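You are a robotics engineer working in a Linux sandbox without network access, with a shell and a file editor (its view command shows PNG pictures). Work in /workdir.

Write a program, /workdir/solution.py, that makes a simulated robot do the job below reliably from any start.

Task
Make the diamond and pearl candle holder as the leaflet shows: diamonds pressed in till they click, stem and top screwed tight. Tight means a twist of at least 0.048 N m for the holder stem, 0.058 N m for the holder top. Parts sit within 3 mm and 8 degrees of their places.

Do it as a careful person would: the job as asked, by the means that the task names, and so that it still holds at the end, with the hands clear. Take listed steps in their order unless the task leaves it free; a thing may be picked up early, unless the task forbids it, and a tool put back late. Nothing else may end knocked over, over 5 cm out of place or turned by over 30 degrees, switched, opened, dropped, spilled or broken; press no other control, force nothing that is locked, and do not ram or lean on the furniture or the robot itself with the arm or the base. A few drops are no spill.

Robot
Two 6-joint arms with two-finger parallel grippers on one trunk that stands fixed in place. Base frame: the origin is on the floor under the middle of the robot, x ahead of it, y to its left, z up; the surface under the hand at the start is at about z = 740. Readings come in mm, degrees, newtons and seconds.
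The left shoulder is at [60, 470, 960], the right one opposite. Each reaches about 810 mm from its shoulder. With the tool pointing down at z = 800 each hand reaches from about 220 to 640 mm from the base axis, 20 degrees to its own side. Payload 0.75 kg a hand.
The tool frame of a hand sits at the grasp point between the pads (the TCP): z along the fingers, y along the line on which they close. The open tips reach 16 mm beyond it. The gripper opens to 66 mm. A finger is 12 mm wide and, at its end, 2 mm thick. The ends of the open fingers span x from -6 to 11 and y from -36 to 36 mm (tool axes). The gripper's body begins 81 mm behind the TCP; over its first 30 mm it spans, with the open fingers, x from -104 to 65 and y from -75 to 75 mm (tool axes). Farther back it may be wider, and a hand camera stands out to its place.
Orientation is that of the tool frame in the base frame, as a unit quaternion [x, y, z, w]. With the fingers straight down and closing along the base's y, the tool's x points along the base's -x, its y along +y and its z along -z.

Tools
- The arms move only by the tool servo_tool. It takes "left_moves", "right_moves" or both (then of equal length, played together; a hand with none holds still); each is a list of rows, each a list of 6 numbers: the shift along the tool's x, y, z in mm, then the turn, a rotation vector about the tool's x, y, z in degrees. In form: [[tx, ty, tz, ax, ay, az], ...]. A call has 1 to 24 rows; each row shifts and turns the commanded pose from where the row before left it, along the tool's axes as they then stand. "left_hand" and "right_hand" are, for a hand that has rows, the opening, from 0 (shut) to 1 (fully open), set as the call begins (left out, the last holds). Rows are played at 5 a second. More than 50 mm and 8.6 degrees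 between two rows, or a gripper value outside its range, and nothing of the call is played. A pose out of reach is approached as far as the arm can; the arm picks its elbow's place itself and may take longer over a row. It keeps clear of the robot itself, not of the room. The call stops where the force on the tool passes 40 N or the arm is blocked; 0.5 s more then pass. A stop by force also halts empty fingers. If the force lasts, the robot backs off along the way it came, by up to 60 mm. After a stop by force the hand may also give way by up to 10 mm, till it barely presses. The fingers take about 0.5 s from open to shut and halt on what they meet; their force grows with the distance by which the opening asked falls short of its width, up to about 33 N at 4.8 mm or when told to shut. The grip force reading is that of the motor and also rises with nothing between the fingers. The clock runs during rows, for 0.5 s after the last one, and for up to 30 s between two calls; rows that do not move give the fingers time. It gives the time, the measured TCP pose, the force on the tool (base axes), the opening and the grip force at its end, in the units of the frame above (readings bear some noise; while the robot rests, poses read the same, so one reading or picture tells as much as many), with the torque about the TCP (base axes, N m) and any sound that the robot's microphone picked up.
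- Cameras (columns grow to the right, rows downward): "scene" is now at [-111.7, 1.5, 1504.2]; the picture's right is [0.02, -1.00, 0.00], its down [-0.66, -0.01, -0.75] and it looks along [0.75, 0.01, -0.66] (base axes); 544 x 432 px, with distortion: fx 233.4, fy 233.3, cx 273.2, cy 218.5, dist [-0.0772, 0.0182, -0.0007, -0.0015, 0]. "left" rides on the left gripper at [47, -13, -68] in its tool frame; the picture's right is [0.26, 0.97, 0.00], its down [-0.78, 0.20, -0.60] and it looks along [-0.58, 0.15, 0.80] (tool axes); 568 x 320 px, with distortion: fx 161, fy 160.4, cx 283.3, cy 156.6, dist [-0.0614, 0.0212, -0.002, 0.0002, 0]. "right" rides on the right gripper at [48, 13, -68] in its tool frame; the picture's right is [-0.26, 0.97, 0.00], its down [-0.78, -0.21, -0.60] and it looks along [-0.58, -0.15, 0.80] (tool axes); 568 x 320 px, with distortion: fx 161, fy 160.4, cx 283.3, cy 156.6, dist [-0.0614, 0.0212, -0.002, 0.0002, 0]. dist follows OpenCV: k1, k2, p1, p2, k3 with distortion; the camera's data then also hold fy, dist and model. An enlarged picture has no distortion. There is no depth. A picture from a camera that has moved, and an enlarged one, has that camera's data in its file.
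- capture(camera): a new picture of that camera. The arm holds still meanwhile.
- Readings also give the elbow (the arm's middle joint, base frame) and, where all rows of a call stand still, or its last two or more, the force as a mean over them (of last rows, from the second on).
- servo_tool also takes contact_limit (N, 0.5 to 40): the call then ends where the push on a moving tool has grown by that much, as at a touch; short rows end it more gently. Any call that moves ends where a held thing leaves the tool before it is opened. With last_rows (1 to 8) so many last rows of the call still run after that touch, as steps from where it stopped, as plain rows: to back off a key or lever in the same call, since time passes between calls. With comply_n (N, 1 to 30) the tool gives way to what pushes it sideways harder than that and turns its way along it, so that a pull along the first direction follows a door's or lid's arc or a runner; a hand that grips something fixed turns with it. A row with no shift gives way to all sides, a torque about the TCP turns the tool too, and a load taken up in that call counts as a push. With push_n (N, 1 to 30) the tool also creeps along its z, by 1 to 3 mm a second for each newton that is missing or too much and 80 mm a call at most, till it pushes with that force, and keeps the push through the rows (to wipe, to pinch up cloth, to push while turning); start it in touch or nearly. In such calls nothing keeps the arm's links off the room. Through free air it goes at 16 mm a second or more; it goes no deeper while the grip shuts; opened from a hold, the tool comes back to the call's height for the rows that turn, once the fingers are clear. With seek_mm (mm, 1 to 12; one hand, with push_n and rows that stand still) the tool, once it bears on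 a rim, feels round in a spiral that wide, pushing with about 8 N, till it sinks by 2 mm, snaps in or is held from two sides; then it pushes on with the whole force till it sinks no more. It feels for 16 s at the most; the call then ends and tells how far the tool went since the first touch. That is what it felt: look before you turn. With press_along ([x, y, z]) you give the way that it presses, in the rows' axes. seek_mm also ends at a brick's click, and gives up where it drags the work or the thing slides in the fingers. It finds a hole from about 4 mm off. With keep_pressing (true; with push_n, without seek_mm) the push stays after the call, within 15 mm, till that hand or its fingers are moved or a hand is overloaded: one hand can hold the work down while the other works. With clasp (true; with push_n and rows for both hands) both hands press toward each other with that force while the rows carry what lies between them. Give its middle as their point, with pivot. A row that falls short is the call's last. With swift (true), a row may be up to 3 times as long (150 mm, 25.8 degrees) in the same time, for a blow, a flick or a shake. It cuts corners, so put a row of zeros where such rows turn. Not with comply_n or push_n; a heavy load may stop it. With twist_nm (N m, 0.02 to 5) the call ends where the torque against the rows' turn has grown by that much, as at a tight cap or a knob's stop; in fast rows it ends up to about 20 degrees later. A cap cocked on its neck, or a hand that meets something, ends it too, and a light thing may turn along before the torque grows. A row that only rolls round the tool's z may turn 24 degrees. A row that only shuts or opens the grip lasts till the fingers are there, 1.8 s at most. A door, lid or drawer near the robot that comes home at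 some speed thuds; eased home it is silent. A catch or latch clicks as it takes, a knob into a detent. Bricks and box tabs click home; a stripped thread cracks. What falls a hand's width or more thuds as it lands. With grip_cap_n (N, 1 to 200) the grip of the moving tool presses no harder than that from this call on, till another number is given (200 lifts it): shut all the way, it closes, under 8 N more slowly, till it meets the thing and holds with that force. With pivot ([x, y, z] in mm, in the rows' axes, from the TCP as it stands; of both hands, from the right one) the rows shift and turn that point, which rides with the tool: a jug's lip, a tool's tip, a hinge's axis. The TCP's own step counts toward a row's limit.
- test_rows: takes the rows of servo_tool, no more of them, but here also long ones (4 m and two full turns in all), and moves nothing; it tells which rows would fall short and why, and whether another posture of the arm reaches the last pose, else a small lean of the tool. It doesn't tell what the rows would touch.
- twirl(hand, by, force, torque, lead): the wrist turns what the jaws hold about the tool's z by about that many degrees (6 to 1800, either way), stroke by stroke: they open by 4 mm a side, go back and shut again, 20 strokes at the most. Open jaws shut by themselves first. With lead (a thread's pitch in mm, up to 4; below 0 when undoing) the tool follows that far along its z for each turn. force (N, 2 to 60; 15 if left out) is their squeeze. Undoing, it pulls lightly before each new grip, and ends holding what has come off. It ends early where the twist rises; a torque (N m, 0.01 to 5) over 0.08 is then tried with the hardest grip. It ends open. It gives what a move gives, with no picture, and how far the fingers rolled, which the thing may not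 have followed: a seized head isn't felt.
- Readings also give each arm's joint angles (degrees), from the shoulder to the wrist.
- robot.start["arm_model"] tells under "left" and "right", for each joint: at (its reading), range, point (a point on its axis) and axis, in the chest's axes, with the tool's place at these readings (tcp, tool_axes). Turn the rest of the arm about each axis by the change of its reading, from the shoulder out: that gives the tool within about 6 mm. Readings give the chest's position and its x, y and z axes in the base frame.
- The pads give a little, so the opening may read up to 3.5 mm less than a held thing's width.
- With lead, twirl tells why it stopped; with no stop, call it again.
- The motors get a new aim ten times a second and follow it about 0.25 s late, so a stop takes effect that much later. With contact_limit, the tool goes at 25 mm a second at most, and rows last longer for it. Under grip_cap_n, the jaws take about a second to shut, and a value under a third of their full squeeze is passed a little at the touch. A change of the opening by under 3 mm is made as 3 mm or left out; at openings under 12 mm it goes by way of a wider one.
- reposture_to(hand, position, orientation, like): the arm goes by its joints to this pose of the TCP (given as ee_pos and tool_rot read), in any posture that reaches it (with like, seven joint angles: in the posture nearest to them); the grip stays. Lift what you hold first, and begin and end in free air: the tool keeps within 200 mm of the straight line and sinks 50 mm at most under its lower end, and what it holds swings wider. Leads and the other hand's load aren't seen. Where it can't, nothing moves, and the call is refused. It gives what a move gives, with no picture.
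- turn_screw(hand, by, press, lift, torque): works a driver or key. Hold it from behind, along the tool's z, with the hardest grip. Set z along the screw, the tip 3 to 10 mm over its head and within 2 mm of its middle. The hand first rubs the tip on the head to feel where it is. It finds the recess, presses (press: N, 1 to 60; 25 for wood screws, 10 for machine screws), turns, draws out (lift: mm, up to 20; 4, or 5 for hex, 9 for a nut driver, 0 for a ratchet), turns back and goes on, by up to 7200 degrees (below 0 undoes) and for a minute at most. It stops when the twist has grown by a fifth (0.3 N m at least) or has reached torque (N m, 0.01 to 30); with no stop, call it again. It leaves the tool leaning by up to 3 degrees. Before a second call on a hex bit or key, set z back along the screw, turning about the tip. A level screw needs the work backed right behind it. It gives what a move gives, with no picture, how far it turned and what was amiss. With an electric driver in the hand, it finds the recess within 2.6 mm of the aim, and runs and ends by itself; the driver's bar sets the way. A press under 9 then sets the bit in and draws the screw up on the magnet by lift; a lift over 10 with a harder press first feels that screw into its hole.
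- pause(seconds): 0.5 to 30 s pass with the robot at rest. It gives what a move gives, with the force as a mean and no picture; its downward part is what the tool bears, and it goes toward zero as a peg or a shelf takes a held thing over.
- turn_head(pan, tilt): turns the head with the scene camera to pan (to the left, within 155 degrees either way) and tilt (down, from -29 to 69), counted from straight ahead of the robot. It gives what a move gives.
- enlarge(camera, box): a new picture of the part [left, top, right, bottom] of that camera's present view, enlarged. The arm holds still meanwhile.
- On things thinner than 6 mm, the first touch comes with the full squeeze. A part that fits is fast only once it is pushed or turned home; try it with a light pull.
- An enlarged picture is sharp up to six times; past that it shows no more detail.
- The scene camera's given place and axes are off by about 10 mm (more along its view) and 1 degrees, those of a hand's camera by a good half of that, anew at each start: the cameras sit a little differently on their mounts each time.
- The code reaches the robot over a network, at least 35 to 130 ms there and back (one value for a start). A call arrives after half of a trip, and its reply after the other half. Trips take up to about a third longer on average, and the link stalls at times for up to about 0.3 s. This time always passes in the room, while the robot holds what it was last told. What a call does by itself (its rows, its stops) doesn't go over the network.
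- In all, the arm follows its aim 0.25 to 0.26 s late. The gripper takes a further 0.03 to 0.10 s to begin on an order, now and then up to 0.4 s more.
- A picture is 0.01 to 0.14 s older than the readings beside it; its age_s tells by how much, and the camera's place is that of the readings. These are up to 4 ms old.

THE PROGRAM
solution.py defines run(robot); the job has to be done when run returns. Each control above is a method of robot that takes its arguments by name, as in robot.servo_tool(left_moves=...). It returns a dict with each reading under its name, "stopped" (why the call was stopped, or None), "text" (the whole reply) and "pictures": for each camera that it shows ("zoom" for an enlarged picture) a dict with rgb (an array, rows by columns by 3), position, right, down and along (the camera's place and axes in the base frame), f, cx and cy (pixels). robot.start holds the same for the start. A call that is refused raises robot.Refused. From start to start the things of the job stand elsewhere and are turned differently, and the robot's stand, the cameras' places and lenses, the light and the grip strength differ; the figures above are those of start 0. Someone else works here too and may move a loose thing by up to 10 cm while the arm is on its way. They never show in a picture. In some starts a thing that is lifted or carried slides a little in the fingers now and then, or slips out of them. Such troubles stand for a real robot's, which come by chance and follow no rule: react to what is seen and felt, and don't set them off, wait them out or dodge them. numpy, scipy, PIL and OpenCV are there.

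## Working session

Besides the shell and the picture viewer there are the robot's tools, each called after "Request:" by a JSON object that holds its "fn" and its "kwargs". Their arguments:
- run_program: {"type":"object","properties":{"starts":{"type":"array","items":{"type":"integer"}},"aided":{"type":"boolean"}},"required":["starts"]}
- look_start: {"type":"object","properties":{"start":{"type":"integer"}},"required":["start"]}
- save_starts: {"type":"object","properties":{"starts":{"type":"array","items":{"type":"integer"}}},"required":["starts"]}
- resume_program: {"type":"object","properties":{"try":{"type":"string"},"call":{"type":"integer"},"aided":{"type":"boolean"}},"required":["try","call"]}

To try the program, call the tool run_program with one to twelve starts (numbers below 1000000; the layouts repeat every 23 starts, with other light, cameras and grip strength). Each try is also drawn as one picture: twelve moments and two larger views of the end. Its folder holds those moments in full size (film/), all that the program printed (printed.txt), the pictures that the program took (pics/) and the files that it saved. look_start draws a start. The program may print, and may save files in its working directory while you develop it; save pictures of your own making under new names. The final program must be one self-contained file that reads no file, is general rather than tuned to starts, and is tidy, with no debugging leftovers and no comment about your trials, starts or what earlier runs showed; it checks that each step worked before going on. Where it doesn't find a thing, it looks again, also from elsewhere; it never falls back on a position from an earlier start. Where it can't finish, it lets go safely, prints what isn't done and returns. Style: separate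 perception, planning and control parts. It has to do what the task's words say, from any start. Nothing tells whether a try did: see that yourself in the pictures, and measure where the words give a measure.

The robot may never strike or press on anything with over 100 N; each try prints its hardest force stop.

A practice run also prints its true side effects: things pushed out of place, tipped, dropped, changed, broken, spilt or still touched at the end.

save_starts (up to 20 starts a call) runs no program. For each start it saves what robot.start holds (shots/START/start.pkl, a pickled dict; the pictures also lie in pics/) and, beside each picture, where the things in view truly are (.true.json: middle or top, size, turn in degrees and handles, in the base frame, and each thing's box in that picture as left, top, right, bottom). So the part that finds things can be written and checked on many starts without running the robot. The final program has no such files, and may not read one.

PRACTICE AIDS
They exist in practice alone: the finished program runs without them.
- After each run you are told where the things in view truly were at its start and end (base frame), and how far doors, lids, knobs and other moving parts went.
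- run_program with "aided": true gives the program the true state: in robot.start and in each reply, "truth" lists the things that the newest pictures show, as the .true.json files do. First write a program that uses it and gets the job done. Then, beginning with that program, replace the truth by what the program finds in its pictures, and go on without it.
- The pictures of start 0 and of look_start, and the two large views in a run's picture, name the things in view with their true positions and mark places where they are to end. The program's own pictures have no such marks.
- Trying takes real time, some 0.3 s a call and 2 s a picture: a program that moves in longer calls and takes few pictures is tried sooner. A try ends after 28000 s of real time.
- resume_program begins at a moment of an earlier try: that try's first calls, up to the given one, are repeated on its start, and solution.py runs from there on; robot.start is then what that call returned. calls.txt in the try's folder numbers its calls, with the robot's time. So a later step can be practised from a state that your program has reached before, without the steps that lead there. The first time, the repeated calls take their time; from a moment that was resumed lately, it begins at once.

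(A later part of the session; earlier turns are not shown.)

```bash
cd /workdir; cat src/70_handling*
```

```text
# ======================================================================================
# Control: taking, putting down and mounting
# ======================================================================================


class Worker:
    """Handles the parts, and checks after each move that it did what it was meant to."""

    def __init__(self, rig):
        self.rig, self.link, self.scene = rig, rig.link, rig.scene
        self.probing = 0.0  # the direction in which to try next when a part bears on a rim

    def inspect(self, part):
        """Measures a roughly placed part from close by; tells whether it is there."""
        sure, support = SURE if part.kind is DIAMOND else 1.2 * SURE, 0.0
        for _ in range(2):
            views = self.rig.look_at(part.outline(20), self.scene.solids([part], 0))
            fit = measure_part(views, part, self.scene)
            trace_fit("inspect " + part.kind.name, fit, part, views)
            if fit.support > max(support, SURE / 2):
                support, part.T = fit.support, fit.T
                part.kind = recognise(views, part)
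            if not SURE / 2 < support < sure + 0.12:
                break
        return support > sure

    def inspect_holder(self, arm, slope, avoid=()):
        """Measures the holder from close by, at that angle from the vertical; returns the direction of view."""
        outline = np.vstack([part.outline() for part in self.scene.holder()])
        direction = self.rig.face(self.rig.use(arm), outline, slope, 80, avoid)
        self.measure_holder(arm, 180 if self.scene.displaced else 15)
        return direction

    def measure_holder(self, arm, turn=3.0):
        """Looks where the holder stands now, stepping aside if need be; it may have turned by so much."""
        scene, start, shifts, fits = self.scene, arm.pose, [], []
        while len(fits) < 2 and not any(fit.support > 1.05 * SURE for fit in fits):
            if (shift := plan_sighting(arm, start, scene, shifts)) is None:
                break
            shifts.append(shift)
            if shift.any():
                check(arm.move(shifted(start, shift), 14), "looking at the holder")
            view = arm.zoom(np.vstack([part.outline(9) for part in scene.holder()]))
            held = [arm.held.moved(view.hand)] if arm.held else []
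            fits.append(measure_holder(view, scene.foot.T, scene.fittings(), held, 15, turn))
            trace_fit("  holder" + (f" aside {shift}" if shift.any() else ""), fits[-1], scene.foot, [view])
            if shift.any():
                check(arm.move(start, 14), "looking at the holder")
        fit = max(fits, key=lambda fit: fit.support)
        if fit.support < 0.85 * SURE:
            raise Trouble("the holder is no longer where it was")
        scene.foot.T, scene.displaced = fit.T, False

    def examine(self, arm, T):
        """Looks how the part lies between the fingers, on the way to the tool pose T."""
        self.rig.go(self.rig.use(arm), plan_showing(arm, T, self.scene))
        held = arm.held
        view = arm.zoom(transform(arm.pose, held.outline(8)))
        fit = measure_held(view, held)
        trace_fit("  held", fit, held, [view], view.hand)
        if not arm.holds() or fit.support < 0.7 * SURE:
            raise Trouble(f"the {held.kind.name} is not seen between the fingers")
        arm.held = upright_in_hand(Part(held.kind, fit.T))

    def reach(self, arm, T, doing, back=Z, tolerance=3.5):
        """Comes straight onto a pose; goes back if something is in the way."""
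        start = arm.pose
        reply = arm.aim(T, FINGERTIPS, 2.0, unit(back), 3)
        miss = arm.miss(T, FINGERTIPS)
        trace("  reach", doing, miss, reply["stopped"])
        if reply["stopped"] or np.linalg.norm(miss) > tolerance:
            arm.move(start)
            raise Trouble(f"{doing}: {reply['stopped'] or 'something is in the way'}")

    def shut(self, arm, squeeze, least, most):
        """Closes the fingers and tells whether they hold something of about the expected width."""
        arm.set_gap(0, 5 if squeeze > 40 else 8, grip_cap_n=squeeze)
        trace("  shut", arm.gap)
        return least - 3.5 < arm.gap < most + 3.5

    def grip(self, arm, grasp, T):
        """Comes onto the tool pose T and shuts the fingers there."""
        kind = grasp.held.kind
        self.scene.misses.append(T)
        self.reach(arm, T, f"reaching for the {kind.name}", grasp.back)
        if not self.shut(arm, kind.squeeze, kind.width, max(kind.width, grasp.gap - 6)):
            arm.set_gap(grasp.gap, 3)
            arm.move(shifted(arm.pose, grasp.back))
            raise Trouble(f"the fingers missed the {kind.name}")
        self.scene.misses.pop()

    def let_go(self, arm, kind, rise):
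        arm.set_gap(release_gap(kind, arm.gap), 3)
        arm.held = None
        arm.rise(rise)

    def approach(self, arm, grasp):
        self.rig.go(self.rig.use(arm), posture(arm.kinematics, shifted(grasp.tool, grasp.back), BARELY), grasp.gap)

    def pick(self, arm, part, grasp):
        """Takes a part after a last look at it, and lifts it."""
        self.approach(arm, grasp)
        view = arm.zoom(part.outline(7))
        fit = confirm_part(view, part)
        trace_fit("  confirm", fit, part, [view])
        if fit.support < 0.7 * SURE:
            raise Trouble(f"the {part.kind.name} is no longer where it was")
        shift = fit.T[:3, 3] - part.position
        part.T = shifted(part.T, shift)
        self.grip(arm, grasp, shifted(grasp.tool, shift))
        arm.held = settled(upright_in_hand(part.moved(inverse(arm.pose))))
        self.scene.loose = [other for other in self.scene.loose if other is not part]
        lift = grasp.back
        if math.dist(part.position[:2], self.scene.foot.position[:2]) < 15:
            lift = Z * (max(other.outline()[:, 2].max() for other in self.scene.holder()) - part.lowest() + HOVER)
        check(arm.move(shifted(arm.pose, lift), 6.0), f"lifting the {part.kind.name}")

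    def tow(self):
        """Slides the foot, which is too heavy for the fingers to lift, to where both hands reach it."""
        foot, arms = self.scene.foot, self.rig.arms_for(self.scene.foot.position)
        self.inspect_holder(arms[0], 20)
        for arm in arms:
            places = plan_slide(arm, self.scene)
            cost, grasp = plan_tow(arm, places, self.scene)
            trace("tow", arm.side, cost, places[::6])
            if grasp is not None:
                break
        else:
            raise Trouble("there is no way to take hold of the foot")
        planned = foot.T
        self.approach(arm, grasp)
        self.measure_holder(arm)
        self.grip(arm, grasp, foot.T @ inverse(planned) @ grasp.tool)
        start = arm.pose
        reply = arm.follow(arm.solve(sliding_poses(arm, start, foot.position, places)))
        trace("  towed", reply["stopped"], arm.gap, reply[arm.side + "_force"])
        foot.T = flattened(arm.pose @ inverse(start) @ foot.T)
        arm.ease()
        self.let_go(arm, grasp.held.kind, 35)
        check(reply, "sliding the foot")
        self.measure_holder(arm, 27)

    def set_down(self, arm):
        """Leaves the held part on the table, as near to upright as the hand can put it, and returns it."""
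        kind, spots, solids = arm.held.kind, free_spots(arm, self.scene), self.scene.solids()
        T = plan_rest(arm, arm.held, spots, solids)[1]
        T = plan_release(arm, spots, solids) if T is None else T
        if T is None:
            raise Trouble(f"there is no way to put the {kind.name} down")
        self.rig.go(self.rig.use(arm), posture(arm.kinematics, shifted(T, Z * 35), BARELY))
        self.reach(arm, T, f"putting the {kind.name} down", tolerance=6.0)
        part = arm.held.moved(arm.pose)
        self.let_go(arm, kind, 35)
        self.scene.loose.append(part)
        return part

    def insert(self, arm, seat, T):
        """Lowers the held part onto its seat and lets it go there."""
        kind, travel = seat.kind, seat.entry - seat.proud
        self.rig.go(self.rig.use(arm), posture(arm.kinematics, shifted(T, Z * (travel + HOVER)), BARELY))
        self.measure_holder(arm)
        T = upright_over(T, arm.held, self.scene.place(seat) + Z * seat.proud)
        self.link.heard = ""
        if kind in THREADS:  # it sinks in so little that the rim's height has to be felt first
            rim = self.enter(arm, shifted(T, 6.5 * unit(T[:3, 1] * [1, 1, 0])), travel)
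            T = shifted(T, -Z * np.clip(rim, -3, 2))
            arm.rise(9)
        for aside in (0, 1.4, 1.6, 1.8, 2.0, 2.2, 2.4):
            self.probing += 137.5
            goal = shifted(T, heading(self.probing) * aside)
            if self.enter(arm, goal, travel) > min(0.55 * travel, 3.5):
                break
            arm.rise(9)
        else:
            arm.rise(HOVER)
            raise Trouble(f"the {kind.name} does not go into its place")
        if kind is DIAMOND:
            self.click(arm, arm.held.position)
        elif kind in THREADS:
            arm.press(5, arm.held.position, 3)
        else:
            arm.move(goal, 5.0)
        trace_truth("  down", arm, goal)
        arm.ease()
        self.scene.mounted[seat] = seat.proud if kind in THREADS else 0.0
        self.let_go(arm, kind, travel + HOVER)

    def enter(self, arm, T, travel):
        """Takes the held part the first millimetres of its way to T; tells how far it got past the rim."""
        held = arm.held
        end = held.position - held.axis * held.kind.height(0)
        check(arm.aim(shifted(T, Z * (travel + 2.5)), end, 0.8), f"bringing the {held.kind.name} to its place")
        trace_truth("  over", arm, shifted(T, Z * (travel + 2.5)), end)
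        reply = arm.move(shifted(T, Z * (travel - min(travel + 1, 6.5))), 4.6)
        trace_truth("  in", arm, shifted(T, Z * travel), end)
        if held.kind is DIAMOND and 1.0 < travel - arm.miss(T, end)[2] < 4.5:
            reply = arm.press(8, held.position, 3)
            trace_truth("  funnel", arm, shifted(T, Z * travel), end)
        return -math.inf if reply["stopped"] else travel - arm.miss(T, end)[2]

    def click(self, arm, point):
        """Leans on a diamond with a point of the tool, harder and harder, until it clicks."""
        start = arm.pose
        for more, rows in ((15, 5), (6, 3), (6, 3), (6, 3)):
            if "snap" in self.link.heard or arm.miss(start, point)[2] < -5:
                break
            reply = arm.press(more, point, rows, 3)
            trace("  press", more, reply[arm.side + "_force"], arm.miss(start, point), self.link.heard)
            if reply["stopped"]:
                break

    def press_home(self, arm, seat):
        """Presses on a diamond that stands in its socket with the fingers' ends."""
        _, T = plan_press(arm, self.scene.place(seat) + Z * CROWN, self.scene.solids())
        if T is None:
            raise Trouble("a diamond is out of reach")
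        self.rig.go(arm, posture(arm.kinematics, shifted(T, Z * 22), BARELY), STRADDLE)
        self.measure_holder(arm)
        T[:3, 3] = self.scene.place(seat) + Z * CROWN - T[:3, :3] @ FINGERTIPS
        self.reach(arm, T, "reaching for a diamond")
        self.click(arm, FINGERTIPS)
        arm.rise(25)
        if "snap" not in self.link.heard:
            raise Trouble("a diamond has not clicked")

    def height_on_holder(self, arm, seat, most):
        """Looks, if need be from several sides, for a part up to so far above its seat; its height or None."""
        directions = []
        for slope in (50, 35, 55):
            directions.append(self.inspect_holder(arm, slope, directions))
            parts = self.scene.holder()
            expected = parts.pop(1 + list(self.scene.mounted).index(seat))
            view = arm.zoom(expected.outline(8))
            fit = confirm_part(view, expected, parts, (0.6, 0.6, 3.0))
            trace_fit("  sits", fit, expected, [view])
            height = fit.T[2, 3] - self.scene.place(seat)[2]
            if fit.support > 1.1 * SURE and fit.count > 60 and -2.5 < height < most:
                return height
        return None

    def screw(self, arm, seat):
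        """Turns a part that stands on its thread, stroke by stroke, until it has run home, and tightens it."""
        kind, thread, proud, stops = seat.kind, THREADS[seat.kind], self.scene.mounted, 0
        clear = kind.height(180) - thread.grip[2] + TIP + 12

        def grip_pose(above=0.0):
            return wound_back(arm, self.scene.place(seat) + Z * (max(proud[seat], 0) + above), thread.grip)

        self.rig.go(arm, posture(arm.kinematics, grip_pose(clear), BARELY), thread.gap)
        try:
            for _ in range(9):
                slipping = kind is STEM and proud[seat] < -0.7
                home = stops > 1 or stops and proud[seat] < 0.5 or slipping
                self.measure_holder(arm)
                self.reach(arm, grip_pose(), f"reaching for the {kind.name}", tolerance=4.0)
                if not self.shut(arm, thread.squeeze, kind.width, kind.width):
                    raise Trouble(f"the fingers missed the {kind.name}")
                if home:
                    tight = self.twist(arm, seat, 45, 2.5, thread.tight) or kind is STEM
                    if tight:
                        self.twist(arm, seat, thread.extra, 2.5, 3 * thread.tight)
                        return
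                    stops = 0
                else:
                    stops = stops + 1 if self.twist(arm, seat, STROKE, 7.5, SEATED) else 0
                arm.set_gap(thread.gap, 3)
                check(arm.rise(14), f"leaving the {kind.name}")
                self.rig.swing(arm, posture(arm.kinematics, grip_pose(14), BARELY))
            raise Trouble(f"the {kind.name} does not get tight")
        finally:
            arm.set_gap(thread.gap, 3)
            arm.rise(clear)

    def twist(self, arm, seat, angle, step, torque):
        """One stroke with a gripped part; tells whether that torque has stopped it."""
        thread = THREADS[seat.kind]
        arm.press(thread.push, thread.grip, 2, 1)
        reply, stroke = arm.turn_about(thread.grip, angle, step, twist_nm=torque)
        self.scene.mounted[seat] -= PITCH * stroke / 360
        trace_turn(f"  stroke {stroke:.0f} {self.scene.mounted[seat]:.2f}", arm, reply)
        arm.ease()
        self.scene.foot.T[:2, 3] = transform(arm.pose, thread.grip)[:2]
        return "torque" in (reply["stopped"] or "")
```

```bash
cd /workdir; cat src/90_job.py src/50_arm.py
```

```text
# ======================================================================================
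# The job
# ======================================================================================

ATTEMPTS = 12
FAILURES = (Trouble, ArithmeticError, LookupError, ValueError, cv2.error)


class Job:
    """Works through the leaflet's steps, and starts a step afresh when something goes wrong in it."""

    def __init__(self, robot):
        self.robot, self.rig = robot, Rig(robot)
        self.worker, self.scene = Worker(self.rig), self.rig.scene
        self.pending = None  # the seat of a part that has been put in but is not yet checked and fast
        self.wants = 0  # how often a part has been sought in vain in this step
        self.steps = [None] + [seat.kind for seat in SEATS]

    def run(self):
        while self.steps:
            trace_step(self)
            for attempt in range(ATTEMPTS):
                try:
                    self.rig.calibrate() if self.steps[0] is None else self.mount(self.steps[0])
                    break
                except (*FAILURES, self.robot.Refused) as trouble:
                    print("Trying again:", trouble)
                    trace_trouble(trouble)
                    self.clear_hands(keep=attempt % 2 == 0)
            else:
                print("Not done:", ", ".join(kind.name for kind in self.steps if kind))
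                break
            self.steps, self.wants = self.steps[1:], 0
        self.clear_hands()

    def clear_hands(self, keep=False):
        """Gets both hands out of the way, and empty unless they are to keep what they hold."""
        for arm in self.rig.arms:
            self.rig.link.known.clear()
            try:
                if not arm.holds():
                    arm.held = None
                elif not keep:
                    self.worker.set_down(arm)
                self.rig.park(arm)
            except (*FAILURES, self.robot.Refused) as trouble:
                print("While clearing the hands:", trouble)
                trace_trouble(trouble)

    def mount(self, kind):
        """One step of the leaflet."""
        self.rig.survey()
        if not workable(self.scene.foot.position, self.rig.arms[0].kinematics.shoulder):
            self.clear_hands()
            self.worker.tow()
        elif self.scene.displaced:
            self.worker.inspect_holder(min(self.rig.arms, key=Arm.holds), 20)
        if self.pending is None:
            self.pending = self.put_in(kind)
        seat, arm = self.pending, self.rig.use(self.arm_for(self.pending))
        if kind is not DIAMOND or "snap" not in self.rig.link.heard:
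            self.check_place(arm, seat)
        if kind is DIAMOND and "snap" not in self.rig.link.heard:
            self.worker.press_home(arm, seat)
        if kind in THREADS:
            self.worker.screw(arm, seat)
            self.scene.mounted[seat] = 0.0
            if self.worker.height_on_holder(arm, seat, 2.0) is None:
                self.scene.mounted[seat] = seat.proud
                raise Trouble(f"the {kind.name} is not fully screwed down")
        self.pending = None

    def check_place(self, arm, seat):
        """Makes sure that a part is on its seat."""
        mounted, loose_fit = self.scene.mounted, seat.kind in THREADS or seat.kind is DIAMOND
        height = self.worker.height_on_holder(arm, seat, 2.8 + seat.proud * loose_fit)
        if height is None:
            del mounted[seat]
            self.pending = None
            raise Trouble(f"the {seat.kind.name} is not in its place")
        if seat.kind in THREADS and abs(height - mounted[seat]) > 2.0:
            mounted[seat] = float(np.clip(height, 0, seat.proud))

    def arm_for(self, seat):
        """Of the arms that reach a seat well, the one that is nearer to it now."""
        place = self.scene.place(seat)
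        return min(self.rig.arms, key=lambda arm: np.linalg.norm(arm.pose[:3, 3] - place)
                   + 30 * max(np.linalg.norm((place - arm.kinematics.shoulder)[:2]) - 570, 0))

    def take(self, part, planners=(plan_grasp, plan_any_grasp)):
        """Picks up a part with the arm that does so best, and returns that arm; None if neither can."""
        for plan in planners:
            for arm in self.rig.arms_for(part.position):
                cost, grasp = plan(arm, part, self.scene)
                trace("grasp", plan.__name__, arm.side, round(cost, 1), grasp and np.r_[angle_between(grasp.tool[:3, 2], -Z), angle_between(grasp.held.axis, -Z), grasp.held.position, grasp.gap].round())
                if grasp is not None:
                    self.worker.pick(arm, part, grasp)
                    return arm
        return None

    def fetch(self, kind):
        """Picks up a loose part of some kind, wherever one can be had, and returns the arm that holds it."""
        scene, rig = self.scene, self.rig
        surveyed = sorted((part for part in scene.loose if part.kind is kind), key=lambda part: part.position[0])
        sources = [surveyed, rig.search.candidates(kind, 2), rig.search_holder(kind), rig.sweep(kind)]
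        for source in sources[:4 if self.wants % 4 == 1 else 3]:
            awkward = []
            for part in source:
                if not self.worker.inspect(part):
                    scene.loose = [other for other in scene.loose if other is not part]
                    scene.dismissed.append(part)
                elif part.kind is kind:
                    if arm := self.take(part, (plan_grasp,)):
                        return arm
                    awkward.append(part)
            for part in awkward:
                if arm := self.take(part):
                    return arm
        scene.dismissed, scene.misses, self.wants = [], [], self.wants + 1
        raise Trouble(f"no {kind.name} is to be had")

    def way_in(self, arm):
        """The seat and tool pose for the part in a hand; None if it has to be taken differently first."""
        seats = self.scene.free_seats(arm.held.kind)[:None if arm.held.kind is DIAMOND else 1]
        return plan_mount(arm, arm.held, seats, self.scene)[1] if mountable(arm.held) else None

    def put_in(self, kind):
        """Brings a part to its seat, turning it upright on the table first if need be, and returns the seat."""
        arm = next(filter(Arm.holds, self.rig.arms), None) or self.fetch(kind)
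        for _ in range(5):
            way = self.way_in(arm)
            self.worker.examine(arm, arm.pose if way is None else way[1])
            if way := self.way_in(arm):
                self.worker.insert(arm, *way)
                return way[0]
            part = self.worker.set_down(arm)
            arm = self.worker.inspect(part) and self.take(part)
            if not arm:
                break
        raise Trouble(f"the {kind.name} could not be turned upright")


def run(robot):
    Job(robot).run()
# ======================================================================================
# Control: the arms and cameras
# ======================================================================================

STILL = [0.0] * 6


class Link:
    """Makes the robot move, and keeps what its replies have told."""

    def __init__(self, robot):
        self.robot, self.reply, self.heard = robot, robot.start, ""
        self.known = set()  # the sides whose commanded pose is known; any stop changes that of both

    def call(self, control, **arguments):
        self.reply = getattr(self.robot, control)(**arguments)
        self.heard += str(self.reply.get("heard", ""))
        if self.reply["stopped"]:
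            self.known.clear()
        return self.reply


class Arm:
    """One arm, commanded in true poses: it makes up for its joints' offsets, sag and friction."""

    # How far a joint trails its command, in degrees: with its weight (per N m) and against its travel.
    SAG = np.array([0.0, 0.136, 0.11, 0.6, 0.6, 0.0])
    DRAG = np.array([0.15, 0.17, 0.33, 0.16, 0.18, 0.2])
    DRAG_PER_LOAD = np.array([0.0, 0.077, 0.0, 0.0, 0.0, 0.0])
    GIVE = np.array([0.4, 0.2, 0.17, 0.9, 0.9, 0.0])  # degrees for each N m of a push
    SLACK = np.array([0.06, 0.06, 0.1, 0.15, 0.15, 0.4])  # errors that are not worth a move

    def __init__(self, link, side, calibration):
        self.link, self.side, self.calibration = link, side, calibration
        self.sign = 1 if side == "left" else -1
        self.kinematics = calibration.kinematics[side]
        self.lens = link.robot.start["pictures"][side]
        self.held = self.command = self.order = None

    @property
    def read_joints(self):
        return np.array(self.link.reply[self.side + "_joint angles"])[Kinematics.JOINTS]

    @property
    def gap(self):
        return self.link.reply[self.side + "_finger_gap"]

    @property
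    def pose(self):
        return self.calibration.true_pose(self.side, read_pose(self.link.reply, self.side), self.read_joints)

    @property
    def joints(self):
        rough = self.read_joints + self.calibration.joint_errors(self.side, self.read_joints)
        fine = self.kinematics.solve(self.pose, rough)
        return fine if fine is not None and np.abs(fine - rough).max() < 0.5 else rough

    def lead(self, q, way):
        """How far the command has to lie beyond q for the joints to come to rest there, travelling that way."""
        loads = self.kinematics.loads(q)
        return way * (self.DRAG + self.DRAG_PER_LOAD * np.abs(loads)) - self.SAG * loads

    def rows_for(self, order):
        """Rows that command some true joint angles."""
        self.order = order
        return self.rows_to(self.kinematics.forward(order - self.calibration.joint_errors(self.side, order)))

    def rows_to(self, target):
        """Rows that take the commanded pose to `target`, rounded as the robot rounds them."""
        step = difference(target, self.command)
        rows = []
        for left in range(math.ceil(max(np.linalg.norm(step[3:]) / 48, np.linalg.norm(step[:3]) / 8.2, 1)), 0, -1):
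            move = inverse(self.command) @ blend(self.command, target, 1 / left)
            row = np.round(np.r_[move[:3, 3], rotation_vector(move[:3, :3])], 1)
            self.command = self.command @ pose(rotation(row[3:]), row[:3])
            rows.append(row.tolist())
        return rows

    def play(self, rows, gap=None, **options):
        """Plays rows, in as many calls as it takes, until one is stopped."""
        if gap is not None:
            options[self.side + "_hand"] = float(np.clip(gap / OPENING, 0, 1))
        for i in range(0, len(rows), 24):
            if self.link.call("servo_tool", **{self.side + "_moves": rows[i:i + 24]}, **options)["stopped"]:
                break
        return self.link.reply

    def follow(self, path, gap=None, **options):
        """Goes through joint angles, one row each, and comes to rest."""
        self.synchronise()
        start = self.joints
        path = np.array([start] + list(path))
        moving = np.abs(path - start).max(0) > self.SLACK
        before, rows, way = self.order, [], np.sign(path[-1] - start)
        for last, q in zip(path, path[1:]):
            way = np.where(np.abs(q - last) > 0.08, np.sign(q - last), way)
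            rows += self.rows_for(np.where(moving, q + self.lead(q, way), before))
        return self.play(rows + [STILL], gap, **options)

    def solve(self, poses):
        """Joint angles for some poses in a row, as far as they are in reach."""
        path = [self.joints]
        for T in poses:
            if (q := self.kinematics.solve(T, path[-1])) is None:
                break
            path.append(q)
        return path[1:]

    def move(self, target, step=7.0):
        """Goes straight to a pose, by up to `step` mm a row."""
        start = self.pose
        way = difference(target, start)
        count = math.ceil(max(np.linalg.norm(way[3:]) / step, np.linalg.norm(way[:3]) / min(step, 6), 1))
        return self.follow(self.solve(blend(start, target, k / count) for k in range(1, count + 1)))

    def rise(self, height):
        return self.move(shifted(self.pose, Z * height))

    def miss(self, target, point):
        """How far a point that rides with the tool is from where it would be at some pose."""
        return transform(self.pose, point) - transform(target, point)

    def aim(self, target, point, tolerance, back=Z, tries=4):
        """Comes onto a pose from `back`, and again while a point of the tool lands too far to one side."""
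        for attempt in range(tries):
            if attempt or np.linalg.norm(self.miss(target, point)) > 13:
                reply = self.move(shifted(target, back * 8))
                if reply["stopped"]:
                    break
            reply = self.move(target, 4.6)
            if reply["stopped"] or np.linalg.norm(np.cross(self.miss(target, point), back)) < tolerance:
                break
        return reply

    def turn_about(self, point, angle, step, **options):
        """Rolls the tool about a line along its z axis, keeping up its push. Returns the reply and the turn made."""
        start, q, rows = self.pose @ pose(position=point), self.joints, []
        ahead = self.order - q
        for part in np.linspace(0, angle, math.ceil(abs(angle) / step) + 1)[1:]:
            q = self.kinematics.solve(start @ pose(rotation(Z * part)) @ pose(position=-point), q)
            rows += self.rows_for(q + ahead)
        before = self.read_joints[5]
        return self.play(rows, **options), abs(self.read_joints[5] - before)

    def press(self, force, point=(0, 0, 0), rows=6, rest=2, **options):
        """Leans straight down with a point of the tool, harder by about that many newtons."""
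        self.synchronise()
        before = self.order
        extra = self.GIVE * self.kinematics.torques(self.joints, -Z * force, transform(self.pose, point))
        ramp = [row for k in range(1, rows + 1) for row in self.rows_for(before + extra * k / rows)]
        return self.play(ramp + [STILL] * rest, **options)

    def ease(self):
        """Stops leaning on anything."""
        if self.side in self.link.known:
            self.play(self.rows_for(self.joints + self.lead(self.joints, np.zeros(6))))
        self.synchronise()

    def synchronise(self):
        """Commands the pose at which the arm stands, if it is not known what has been commanded."""
        if self.side not in self.link.known:
            q = self.joints
            self.order = q + self.lead(q, np.zeros(6))
            self.command = self.kinematics.forward(self.order - self.calibration.joint_errors(self.side, q))
            self.link.known.add(self.side)
            self.link.call("reposture_to", hand=self.side, position=self.command[:3, 3].tolist(),
                           orientation=Rotation.from_matrix(self.command[:3, :3]).as_quat().tolist())

    def set_gap(self, gap, rows=4, **options):
        return self.play([STILL] * rows, gap, **options)

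    def holds(self):
        return self.held is not None and self.gap > 0.6 * self.held.kind.width

    def spheres(self, gap):
        """Spheres that stand for the hand at some opening, and for what it holds."""
        hand = hand_spheres(self.side, round(gap))
        return hand if self.held is None else np.vstack([hand, self.held.spheres()])

    def view(self, picture):
        tool = np.array(self.link.reply[self.side + "_ee_pos"])
        return self.calibration.place(View(picture, self.side, tool, self.read_joints, self.gap))

    def outlook(self, T):
        """The whole view, without its picture, that the camera has at some tool pose."""
        whole = View(self.lens, self.side, gap=self.gap)
        whole.T, whole.hand = T @ self.calibration.mount(self.side), T
        return whole

    def zoom(self, points):
        """An enlarged picture that holds some points."""
        reply = self.link.robot.enlarge(camera=self.side, box=zoom_box(self.outlook(self.pose), points))
        return self.view(reply["pictures"]["zoom"])


def zoom_box(view, points):
    """The box of a whole picture, of the same proportions, to enlarge so as to see some points."""
    pixels = view.project(points)
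    low, high, size = pixels.min(0), pixels.max(0), np.array([view.width, view.height], float)
    extent = size * np.clip(((high - low) / size).max(), 1 / 6.5, 0.6)
    corner = np.clip((low + high - extent) / 2, 0, size - extent)
    return [int(round(c)) for c in (*corner, *(corner + extent))]
```

```bash
cd /workdir; cat src/00_head.py src/22_parts.py src/60_rig.py
```

```text
"""Assembles the diamond and pearl candle holder."""

import math
from dataclasses import dataclass, field, replace
from functools import cached_property, lru_cache
from itertools import islice

import cv2
import numpy as np
from scipy.spatial.transform import Rotation

TABLE = 740.0
CHEST = 960.0
SIDES = ("left", "right")


# ======================================================================================
# The things of the job
# ======================================================================================


@dataclass(eq=False)
class Stand:
    name: str
    half: tuple

    @cached_property
    def shape(self):
        x, y, z = self.half
        return Shape([box((-x, x), (-y, y), (0, 2 * z))], contrast=1, spacing=4.0)

    def solid(self, T):
        return Solid(shifted(T, Z * self.half[2]), self.half)


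DIAMOND_STAND = Stand("diamond stand", (84.65, 79.65, 7.5))
PEARL_STAND = Stand("pearl stand", (99.6, 99.6, 6.0))
STANDS = (DIAMOND_STAND, PEARL_STAND)
STAND_HOLES = box((-55, -5, 5, 55), (-52, 0, 52), (15,))  # of the diamond stand, whichever way round it is


@dataclass(eq=False)
class Kind:
    """A kind of part: a body of revolution whose z axis points up in the finished holder."""

    name: str
    shape: Shape
    bulk: list
    rests: tuple  # tilts of its axis in which it stays on a table
    leans: tuple  # other tilts in which it may be found
    width: float  # the opening that the fingers read when they hold it
    grips: tuple  # where to hold it, best first: a height on its axis and a depth along the tool's z
    slant: float  # how far the hand may lean to mount it
    squeeze: float = 200.0
    hue: str = ""
    two_ended: bool = False
    ball: bool = False

    @cached_property
    def spheres(self):
        return np.vstack([solid.spheres() for solid in self.bulk])

    @cached_property
    def radius(self):
        return float((np.linalg.norm(self.spheres[:, :3], axis=1) + self.spheres[:, 3]).max())

    def height(self, tilt):
        """Of its origin over the plane on which it lies with that tilt."""
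        return float((self.spheres[:, 3] - self.spheres[:, :3] @ heading(0, tilt)).max())

    def orientations(self, step):
        """Ways in which it may lie, so close together that its far end moves by about `step` between them."""
        if self is FOOT:
            return [rotation(Z * spin) for spin in np.arange(0, 60, math.degrees(step / RING))]
        return [turn_onto(Z, heading(azimuth, tilt)) for tilt in self.rests + self.leans
                for azimuth in np.linspace(0, 360, 1 + int(2 * np.pi * self.radius * heading(0, tilt)[0] / step), False)]


RING = 31.0
SOCKETS = circle(RING, 0, 6)[:, :2]
DIAMOND_PROFILE = np.array([(5.5, 9.85), (9.7, 7.3), (11, 4.5), (11, -2.85), (7.95, -6.5), (3.75, -11)])
CROWN = 10.5  # a little over the top of a diamond that has yet to be pressed in
PEARL_PROFILE = [(12 * math.cos(a), 12 * math.sin(a)) for a in np.linspace(-1.03, 1.03, 11)]

FOOT = Kind(
    "holder foot",
    Shape([lathe([(47.2, 0), (50.35, 4), (47.1, 8)], 48)],
          [Rim(r, 17.5, 1, tuple(c)) for c in SOCKETS for r in (8.75, 6.45)] + [Rim(8.8, 17.5, 1), Rim(5.7, 17.5, 1)],
          spacing=1.5),
    [rod(50, 0, 8)] + [rod(8.8, 7, 17.5, centre=c) for c in [(0, 0), *SOCKETS]],
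    rests=(0,), leans=(), width=16.6, grips=(), slant=0)
DIAMOND = Kind(
    "diamond",
    Shape([lathe(DIAMOND_PROFILE, 10), lathe([(3.5, -11), (3.5, -16.4), (2.9, -17)], 16)],
          [Rim(2.9, -17, -1), Rim(5.3, 9.85, 1)], spacing=0.7, quiet=2.5),
    [rod(10.6, -9.4, 9.9, 8.5), rod(3.5, -17, -8)],
    rests=(63, 90, 180), leans=(0, 30, 115, 140), width=20.0, grips=((0.8, 8), (0.8, 10), (0.8, 11.5)), slant=34,
    ball=True)
SET_DIAMOND = replace(DIAMOND, shape=Shape([lathe(DIAMOND_PROFILE[:-1] * [0.98, 1], 24)]))  # whatever its spin
STEM = Kind(
    "holder stem",
    Shape([lathe([(9.05, -37), (9.05, -27.1)], 24), lathe([(3.9, -27.1), (3.9, 43.5), (2.9, 44.5)], 16)],
          [Rim(9.05, -27.1, 1), Rim(2.9, 44.5, 1)], spacing=1.0),
    [rod(3.9, -44.5, 44.5), rod(9, -37, -27)],
    rests=(94,), leans=(0, 80, 105), width=6.7, grips=((24, 8), (24, 12), (10, 12.5)), slant=66)
WHITE_PEARL = Kind(
    "white pearl",
    Shape([lathe(PEARL_PROFILE)], [Rim(5.8, 10.3 * face, face, inset=0.5) for face in (1, -1)], spacing=0.8),
    [rod(11.7, -10.3, 10.3, 9)],
    rests=(0, 67, 90), leans=(22, 45), width=21.8, grips=((0, 8), (0, 10), (0, 11.5)), slant=32, hue="cream",
    two_ended=True, ball=True)
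PINK_PEARL = replace(WHITE_PEARL, name="pink pearl", hue="pink")
TOP = Kind(
    "holder top",
    Shape([lathe([(23, -3.7), (23, 23.5)], 40)],
          [Rim(23, 23.5, 1), Rim(20.6, 23.5, 1), Rim(20.6, -5.5, 1), Rim(26.4, -3.7, 1), Rim(8.2, -10.7, 1),
           Rim(4.25, -10.7, 1)]),
    [rod(8.3, -24, -7), rod(26.4, -7, -3.7), rod(23, -4, 24)],
    rests=(0, 45, 97, 180), leans=(20, 65), width=45.1, grips=((14, 6), (14, 10), (10, 10)), slant=30, squeeze=15)
BAND = Kind(
    "pearl band",
    Shape([lathe([(25.8, -6.5), (28.3, -4.5), (28.3, 4.5), (25.8, 6.5)], 40)],
          [Rim(23.7, 6.5, 1), Rim(23.7, -6.5, 1), Rim(23.7, 6.5, -1), Rim(23.7, -6.5, -1)]),
    [rod(28.3, -6.7, 6.7, bore=23.7)],
    rests=(0,), leans=(10, 20, 30, 90), width=55.9, grips=((0, 9), (0, 10.5), (0, 12)), slant=22, squeeze=12,
    hue="cream", two_ended=True)
CANDLE = Kind(
    "candle",
    Shape([lathe([(17.2, -19.75), (18, -19), (18, 19), (17.2, 19.75)], 40), lathe([(1.5, 21), (4, 26), (0.6, 35)], 12)],
          [Rim(17.2, 19.75, 1), Rim(17.2, -19.75, -1)], spacing=1.0),
    [rod(18, -19.75, 19.75), rod(4, 19, 35)],
    rests=(0, 90), leans=(20, 70, 110), width=34.8, grips=((16, 12), (8, 10), (0, 10)), slant=22, squeeze=12,
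    hue="purple")


@dataclass(eq=False)
class Part:
    kind: Kind
    T: np.ndarray

    @property
    def position(self):
        return self.T[:3, 3]

    @property
    def axis(self):
        return self.T[:3, 2]

    def moved(self, T):
        return Part(self.kind, T @ self.T)

    def solids(self, padding=0.0):
        return [solid.moved(self.T, padding) for solid in self.kind.bulk]

    def spheres(self):
        return np.c_[transform(self.T, self.kind.spheres[:, :3]), self.kind.spheres[:, 3]]

    def lowest(self):
        spheres = self.spheres()
        return float((spheres[:, 2] - spheres[:, 3]).min())

    def outline(self, margin=0.0):
        """Points whose convex hull holds the part."""
        spheres = self.spheres()
        return np.vstack([spheres[:, :3] + way * (spheres[:, 3:] + margin) for way in (X, Y, Z, -X, -Y, -Z)])


@dataclass(eq=False)
class Seat(Part):
    """A part's place in the foot's frame."""

    mouth: float  # height at which the part's lower end first meets the holder
    proud: float  # how far above its place the part is let go

    @property
    def entry(self):
        """How far above its place the part first meets the holder."""
        return self.mouth + self.kind.height(0) - self.T[2, 3]


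DIAMOND_SEATS = [Seat(DIAMOND, pose(position=(*centre, 26.5)), 17.5, 1.3) for centre in SOCKETS]
STEM_SEAT, *PEARL_SEATS, TOP_SEAT, BAND_SEAT, CANDLE_SEAT = (
    Seat(kind, pose(position=Z * height), mouth, proud) for kind, height, mouth, proud in (
        (STEM, 54.2, 17.5, 3.8),
        (WHITE_PEARL, 38.0, 99.0, 1.5),
        (PINK_PEARL, 59.0, 99.0, 1.5),
        (WHITE_PEARL, 80.0, 99.0, 1.5),
        (TOP, 114.0, 99.0, 3.7),
        (BAND, 117.0, 138.0, 1.5),
        (CANDLE, 129.75, 138.0, 1.2),
    ))
SEATS = [*DIAMOND_SEATS, STEM_SEAT, *PEARL_SEATS, TOP_SEAT, BAND_SEAT, CANDLE_SEAT]  # in the leaflet's order


@dataclass
class Thread:
    """How a part is screwed on."""

    grip: np.ndarray  # where its origin lies in the tool's frame
    gap: float  # the opening between strokes
    squeeze: float
    push: float  # keeps the foot from turning along
    tight: float  # the twist, in N m, with which it is tightened once it has run home
    extra: float  # degrees of a last turn, for good measure


THREADS = {
    STEM: Thread(np.array([PAD_MIDDLE, 0, 21]), 26, 200, 12, 0.06, 20),
    TOP: Thread(np.array([0.0, 0, 21]), 60, 20, 10, 0.09, 6),
}
PITCH = 1.25
SEATED = 0.05  # the twist that shows that a part has run home


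@dataclass
class Scene:
    """What is known to be on the table."""

    stands: dict
    walls: list
    foot: Part = None
    displaced: bool = False  # the foot has been found in a new place, and it is not yet known which way round
    mounted: dict = field(default_factory=dict)  # for each seat that is taken, how far its part has yet to go down
    loose: list = field(default_factory=list)
    pegs: list = field(default_factory=list)
    dismissed: list = field(default_factory=list)  # parts that a closer look did not bear out
    misses: list = field(default_factory=list)  # tool poses of grasps that have failed

    def fittings(self):
        """The mounted parts, in the foot's frame."""
        return [Part(seat.kind, shifted(seat.T, Z * max(proud, 0))) for seat, proud in self.mounted.items()]

    def holder(self):
        return [self.foot] + [part.moved(self.foot.T) for part in self.fittings()] if self.foot else []

    def solids(self, without=(), padding=3.0):
        parts = [part for part in self.loose if part not in without]
        holder = [] if self.foot in without else self.holder()
        return (self.walls + self.pegs + [stand.solid(T) for stand, T in self.stands.items()]
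                + [solid for part in parts for solid in part.solids(padding)]
                + [solid for part in holder for solid in part.solids()])

    def level(self, point):
        """Height of the table or stand under a point."""
        tops = [TABLE + 2 * stand.half[2] for stand, T in self.stands.items()
                if np.all(np.abs(transform(inverse(T), point)[:2]) < stand.half[:2])]
        return max(tops, default=TABLE)

    def room(self, points, without=()):
        """How far some points are from the nearest thing."""
        return np.min([solid.distance(points) for solid in self.solids(without)], axis=0)

    def ruled_out(self, part):
        return (any(other.kind is part.kind and math.dist(other.position, part.position) < 12 for other in self.dismissed)
                or sum(math.dist(T[:3, 3], part.position) < 30 for T in self.misses) > 2)

    def misses_like(self, T):
        steps = [difference(T, other) for other in self.misses]
        return sum(np.linalg.norm(step[:3]) < 25 and np.linalg.norm(step[3:]) < 15 for step in steps)

    def place(self, seat):
        return transform(self.foot.T, seat.position)

    def free_seats(self, kind):
        return [seat for seat in SEATS if seat.kind is kind and seat not in self.mounted]


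# ======================================================================================
# Control: getting about and looking
# ======================================================================================


class Trouble(Exception):
    """A step did not go as planned and may be tried afresh."""


def check(reply, doing):
    if reply["stopped"]:
        raise Trouble(f"{doing}: {reply['stopped']}")


class Rig:
    """Both arms and all cameras, with what is known about them and about the table."""

    def __init__(self, robot):
        self.robot, self.link, self.calibration = robot, Link(robot), Calibration(robot.start)
        self.arms = [Arm(self.link, side, self.calibration) for side in SIDES]
        self.scene, self.search = Scene({}, BOUNDS), None

    def arms_for(self, point):
        return sorted(self.arms, key=lambda arm: np.linalg.norm(point - arm.kinematics.shoulder))

    def go(self, arm, q, gap=None, solids=None):
        """Takes an arm to a posture, keeping the hand and what it holds away from things."""
        if q is None:
            raise Trouble(f"a pose is out of the {arm.side} arm's reach")
        narrows = gap is not None and gap < arm.gap
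        spheres = arm.spheres(gap if narrows else arm.gap)
        route = plan_route(arm.kinematics, arm.joints, q, spheres, solids or self.scene.solids())
        check(arm.follow(route, gap if narrows else None), f"moving the {arm.side} arm")
        if gap is not None and abs(gap - arm.gap) > 2:
            arm.set_gap(gap, 2)

    def swing(self, arm, q):
        """Takes an arm to a posture the direct way."""
        if q is None:
            raise Trouble(f"a pose is out of the {arm.side} arm's reach")
        check(arm.follow(joint_path(arm.kinematics, [arm.joints, q])), f"turning the {arm.side} wrist")

    def park(self, arm, solids=None):
        q = posture(arm.kinematics, pose(DOWNWARD, (290, 470 * arm.sign, 990)))
        if effort(q, arm.joints) > 8:
            self.go(arm, q, None if arm.held else OPENING, solids)

    def use(self, arm):
        """Gets the other arm out of this one's way."""
        for other in self.arms:
            if other is not arm:
                self.park(other)
        return arm

    def overview(self):
        """A picture of the whole table."""
        for arm in self.arms:
            self.park(arm)
        whole = self.calibration.place(View(self.robot.capture(camera="scene")["pictures"]["scene"], "scene"))
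        replies = [self.robot.enlarge(camera="scene", box=zoom_box(whole, tile)) for tile in TILES]
        return overhead(whole, [self.calibration.place(View(r["pictures"]["zoom"], "scene")) for r in replies])

    def survey(self):
        """Finds the stands, the foot and the loose parts anew."""
        scene, view = self.scene, self.overview()
        trace_view(view)
        if leaflet := find_leaflet(view):
            scene.walls = [*BOUNDS, leaflet]
        for stand, fit in find_stands(view).items():
            place = view.on_plane(view.project(fit.T[:3, 3]), TABLE)
            if np.linalg.norm(place - scene.stands[stand][:3, 3]) > 6:
                trace("STAND MOVED", stand.name, place - scene.stands[stand][:3, 3])
                scene.stands[stand] = flattened(pose(fit.T[:3, :3], place))
        search = self.search = Search(view, scene)
        known = scene.foot and measure_holder(view, scene.foot.T, scene.fittings(), turn=9)
        found = search.best(FOOT)[1]
        found = found and measure_holder(view, found.T, scene.fittings(), turn=180 if scene.mounted else 30)
        trace("holder", *[fit and (round(fit.support, 2), fit.T[:3, 3]) for fit in (known, found)])
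        if found and (not known or found.support > known.support + 0.08):
            scene.foot, scene.displaced = Part(FOOT, flattened(found.T)), True
        elif known:
            scene.foot.T = flattened(known.T)
        else:
            raise Trouble("the foot is not in sight")
        scene.loose = search.loose_parts([arm.held.kind for arm in self.arms if arm.held])
        scene.pegs = search.pegs()

    def face(self, arm, points, slope, distance=110.0, avoid=(), screens=()):
        """Aims the hand's camera at some points, at that angle from the vertical, and returns the direction."""
        way = plan_view(arm, points, slope, distance, avoid, screens, self.scene.solids())
        if way is None:
            raise Trouble(f"the {arm.side} hand cannot get a close view")
        self.go(arm, way[0], None if arm.held else OPENING)
        return way[1]

    def look_at(self, points, screens=()):
        """Two close views of some points, from above and from the side."""
        arm, views, directions = self.use(self.arms_for(points.mean(0))[0]), [], []
        for slope in (10, 40):
            directions.append(self.face(arm, points, slope, 100, directions, screens))
            views.append(arm.zoom(points))
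        return views

    def search_holder(self, kind):
        """Looks for a part that has come to lie on the holder, where the head's camera cannot tell it."""
        scene = self.scene
        places = [scene.place(seat) + Z * min(seat.entry, 15) for seat in scene.free_seats(kind)[:1]]
        places += list(transform(scene.foot.T, circle(RING, 27, 6)))
        views = self.look_at(np.vstack([Part(kind, pose(position=place)).outline(12) for place in places]))
        fit = max((measure_part(views, Part(kind, pose(position=place)), scene) for place in places),
                  key=lambda fit: fit.merit)
        part = Part(kind, fit.T)
        trace_fit("onholder " + kind.name, fit, part, views)
        if fit.support > 1.15 * SURE and not scene.ruled_out(part):
            yield part

    def sweep(self, kind):
        """Looks over the whole table with the hands' cameras and yields whatever may be a part of some kind."""
        scene, spots = self.scene, box(range(270, 760, 120), range(-540, 541, 120), (TABLE + 10,))
        for spot in sorted(spots, key=lambda spot: math.dist(spot, scene.foot.position) + 90 * (spot[1] < 0)):
            arm, tile = self.use(self.arms_for(spot)[0]), spot + circle(85, 0, 12)
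            if way := plan_view(arm, tile, 0, 170, (), [s for part in scene.holder() for s in part.solids()], scene.solids()):
                self.go(arm, way[0], OPENING)
                search = Search(arm.zoom(tile), scene)
                trace_view(search.view)
                for part in scene.holder() + [part for part in scene.loose if part.kind is not kind]:
                    search.account_for(part)
                yield from search.candidates(kind, 1, 1.5 * LEAST_SHARE)

    def calibrate(self):
        """Finds the errors of all cameras and joints from pictures of the fingers and the two stands."""
        self.link.call("turn_head", pan=0, tilt=48)
        self.calibration.sightings.clear()
        view, scene = self.overview(), self.scene
        if leaflet := find_leaflet(view):
            scene.walls = [*BOUNDS, replace(leaflet, padding=25.0)]
        fits = find_stands(view)
        if len(fits) < len(STANDS):
            raise Trouble("a stand is not in sight")
        seen = {stand: inverse(view.T) @ fit.T for stand, fit in fits.items()}
        for stand, fit in fits.items():
            self.calibration.add_landmark(stand, fit.T)
        for stand in fits:
            self.calibration.add(view, stand, fit_shape([view], stand.shape, view.T @ seen[stand], LOOSE, (2, 1.5)))
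        stem = rod(85, 0, 100).moved(self.calibration.landmark(DIAMOND_STAND))
        solids = scene.walls + [Solid(pose(position=(620, 0, TABLE)), (340, 700, 68)), stem]
        for arm in self.arms:
            self.sight_fingers(arm, view, solids)
            nearest = min(STANDS, key=lambda stand: np.linalg.norm(fits[stand].T[:3, 3] - arm.kinematics.shoulder))
            self.sight_stand(arm, nearest, solids)
            self.park(arm, solids)
        scene.stands = {stand: self.calibration.landmark(stand) for stand in STANDS}
        trace("residuals", [round(float(np.linalg.norm(self.calibration.residual(s))), 1) for s in self.calibration.sightings])

    def sight_fingers(self, arm, table, solids):
        """Looks at the hand's own fingertips where bare table lies behind them."""
        tips, eye = box((-8, 3, 14), (-50, -40, -28, 28, 40, 50), (-10, 5, 22)), self.calibration.mount(arm.side)[:3, 3]
        light = cv2.erode(np.minimum(table.gray / np.median(table.gray), 1), disc(12))

        def darkness(T):
            camera, rays = transform(T, eye), (tips - eye) @ T[:3, :3].T
            return -sample(light, table.project(camera + rays * (TABLE - camera[2]) / rays[:, 2:])[None]).mean()

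        poses = [pose(rotation(Z * yaw) @ DOWNWARD, (x, y * arm.sign, 862))
                 for x in (300, 350, 400) for y in range(150, 500, 60) for yaw in range(0, 360, 30)]
        fits = []
        for T in sorted(poses, key=darkness):
            q = posture(arm.kinematics, T)
            if q is None or clearance(hand_spheres(arm.side, OPENING), T, solids) < 20:
                continue
            self.go(arm, q, OPENING, solids)
            view = arm.zoom(transform(arm.pose, box((0,), (-52, 52), (-15, 30))))
            shape = Fingertips(view.gap)
            fit = locate(view, shape, view.hand, self.calibration.doubt(view, None, self.calibration.covariance), 0.5, in_plain_sight)
            fit = fit_shape([view], shape, fit.T, LOOSE, (0.6, 0.5), in_plain_sight)
            trace("fingers", arm.side, round(fit.support, 2), fit.count, difference(fit.T, view.hand))
            fits.append((fit.support * (np.linalg.norm(difference(fit.T, view.hand)[:3]) < 4.5), fit, view))
            if fits[-1][0] > 0.95 or len(fits) == 5:
                break
        support, fit, view = max(fits, key=lambda entry: entry[0], default=(0, None, None))
        if support < 0.8:
            raise Trouble(f"the {arm.side} hand's fingers were not made out")
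        self.calibration.add(view, None, fit)

    def sight_stand(self, arm, stand, solids, wanted=8):
        """Looks at a stand from postures that differ as much as they can, until enough of the looks agree."""
        calibration, tried, unseen = self.calibration, [], self.calibration.covariance
        options = [q for distance in (280, 200) for q, direction in viewpoints(
            arm, calibration.landmark(stand)[:3, 3], distance, solids, lambda q, _: effort(q, arm.read_joints),
            22.0, SIGHT_LINES[:1]) if direction[2] < -0.6]
        while options and calibration.agreeing(arm.side) < wanted and len(tried) < 2 * wanted:
            tried.append(max(options, key=lambda q: min((effort(q, other) for other in tried), default=0)))
            self.go(arm, tried[-1], OPENING, solids)
            T = calibration.landmark(stand)
            view = arm.zoom(transform(T, stand.shape.solids[0] * (1.2 if len(tried) > 1 else 1.6)))
            fit = locate(view, stand.shape, T, calibration.doubt(view, stand, (unseen + calibration.covariance) / 2), 1.5)
            fit = fit_shape([view], stand.shape, fit.T, LOOSE, (2, 1.5))
            trace("stand", arm.side, round(fit.support, 2), fit.count, difference(fit.T, T))
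            if fit.support > 0.55 and fit.count > 70:
                calibration.add(view, stand, fit)
            if len(tried) >= wanted:
                calibration.review()
        if calibration.agreeing(arm.side) < wanted / 2:
            raise Trouble(f"the {arm.side} hand's camera did not make out the {stand.name}")
```

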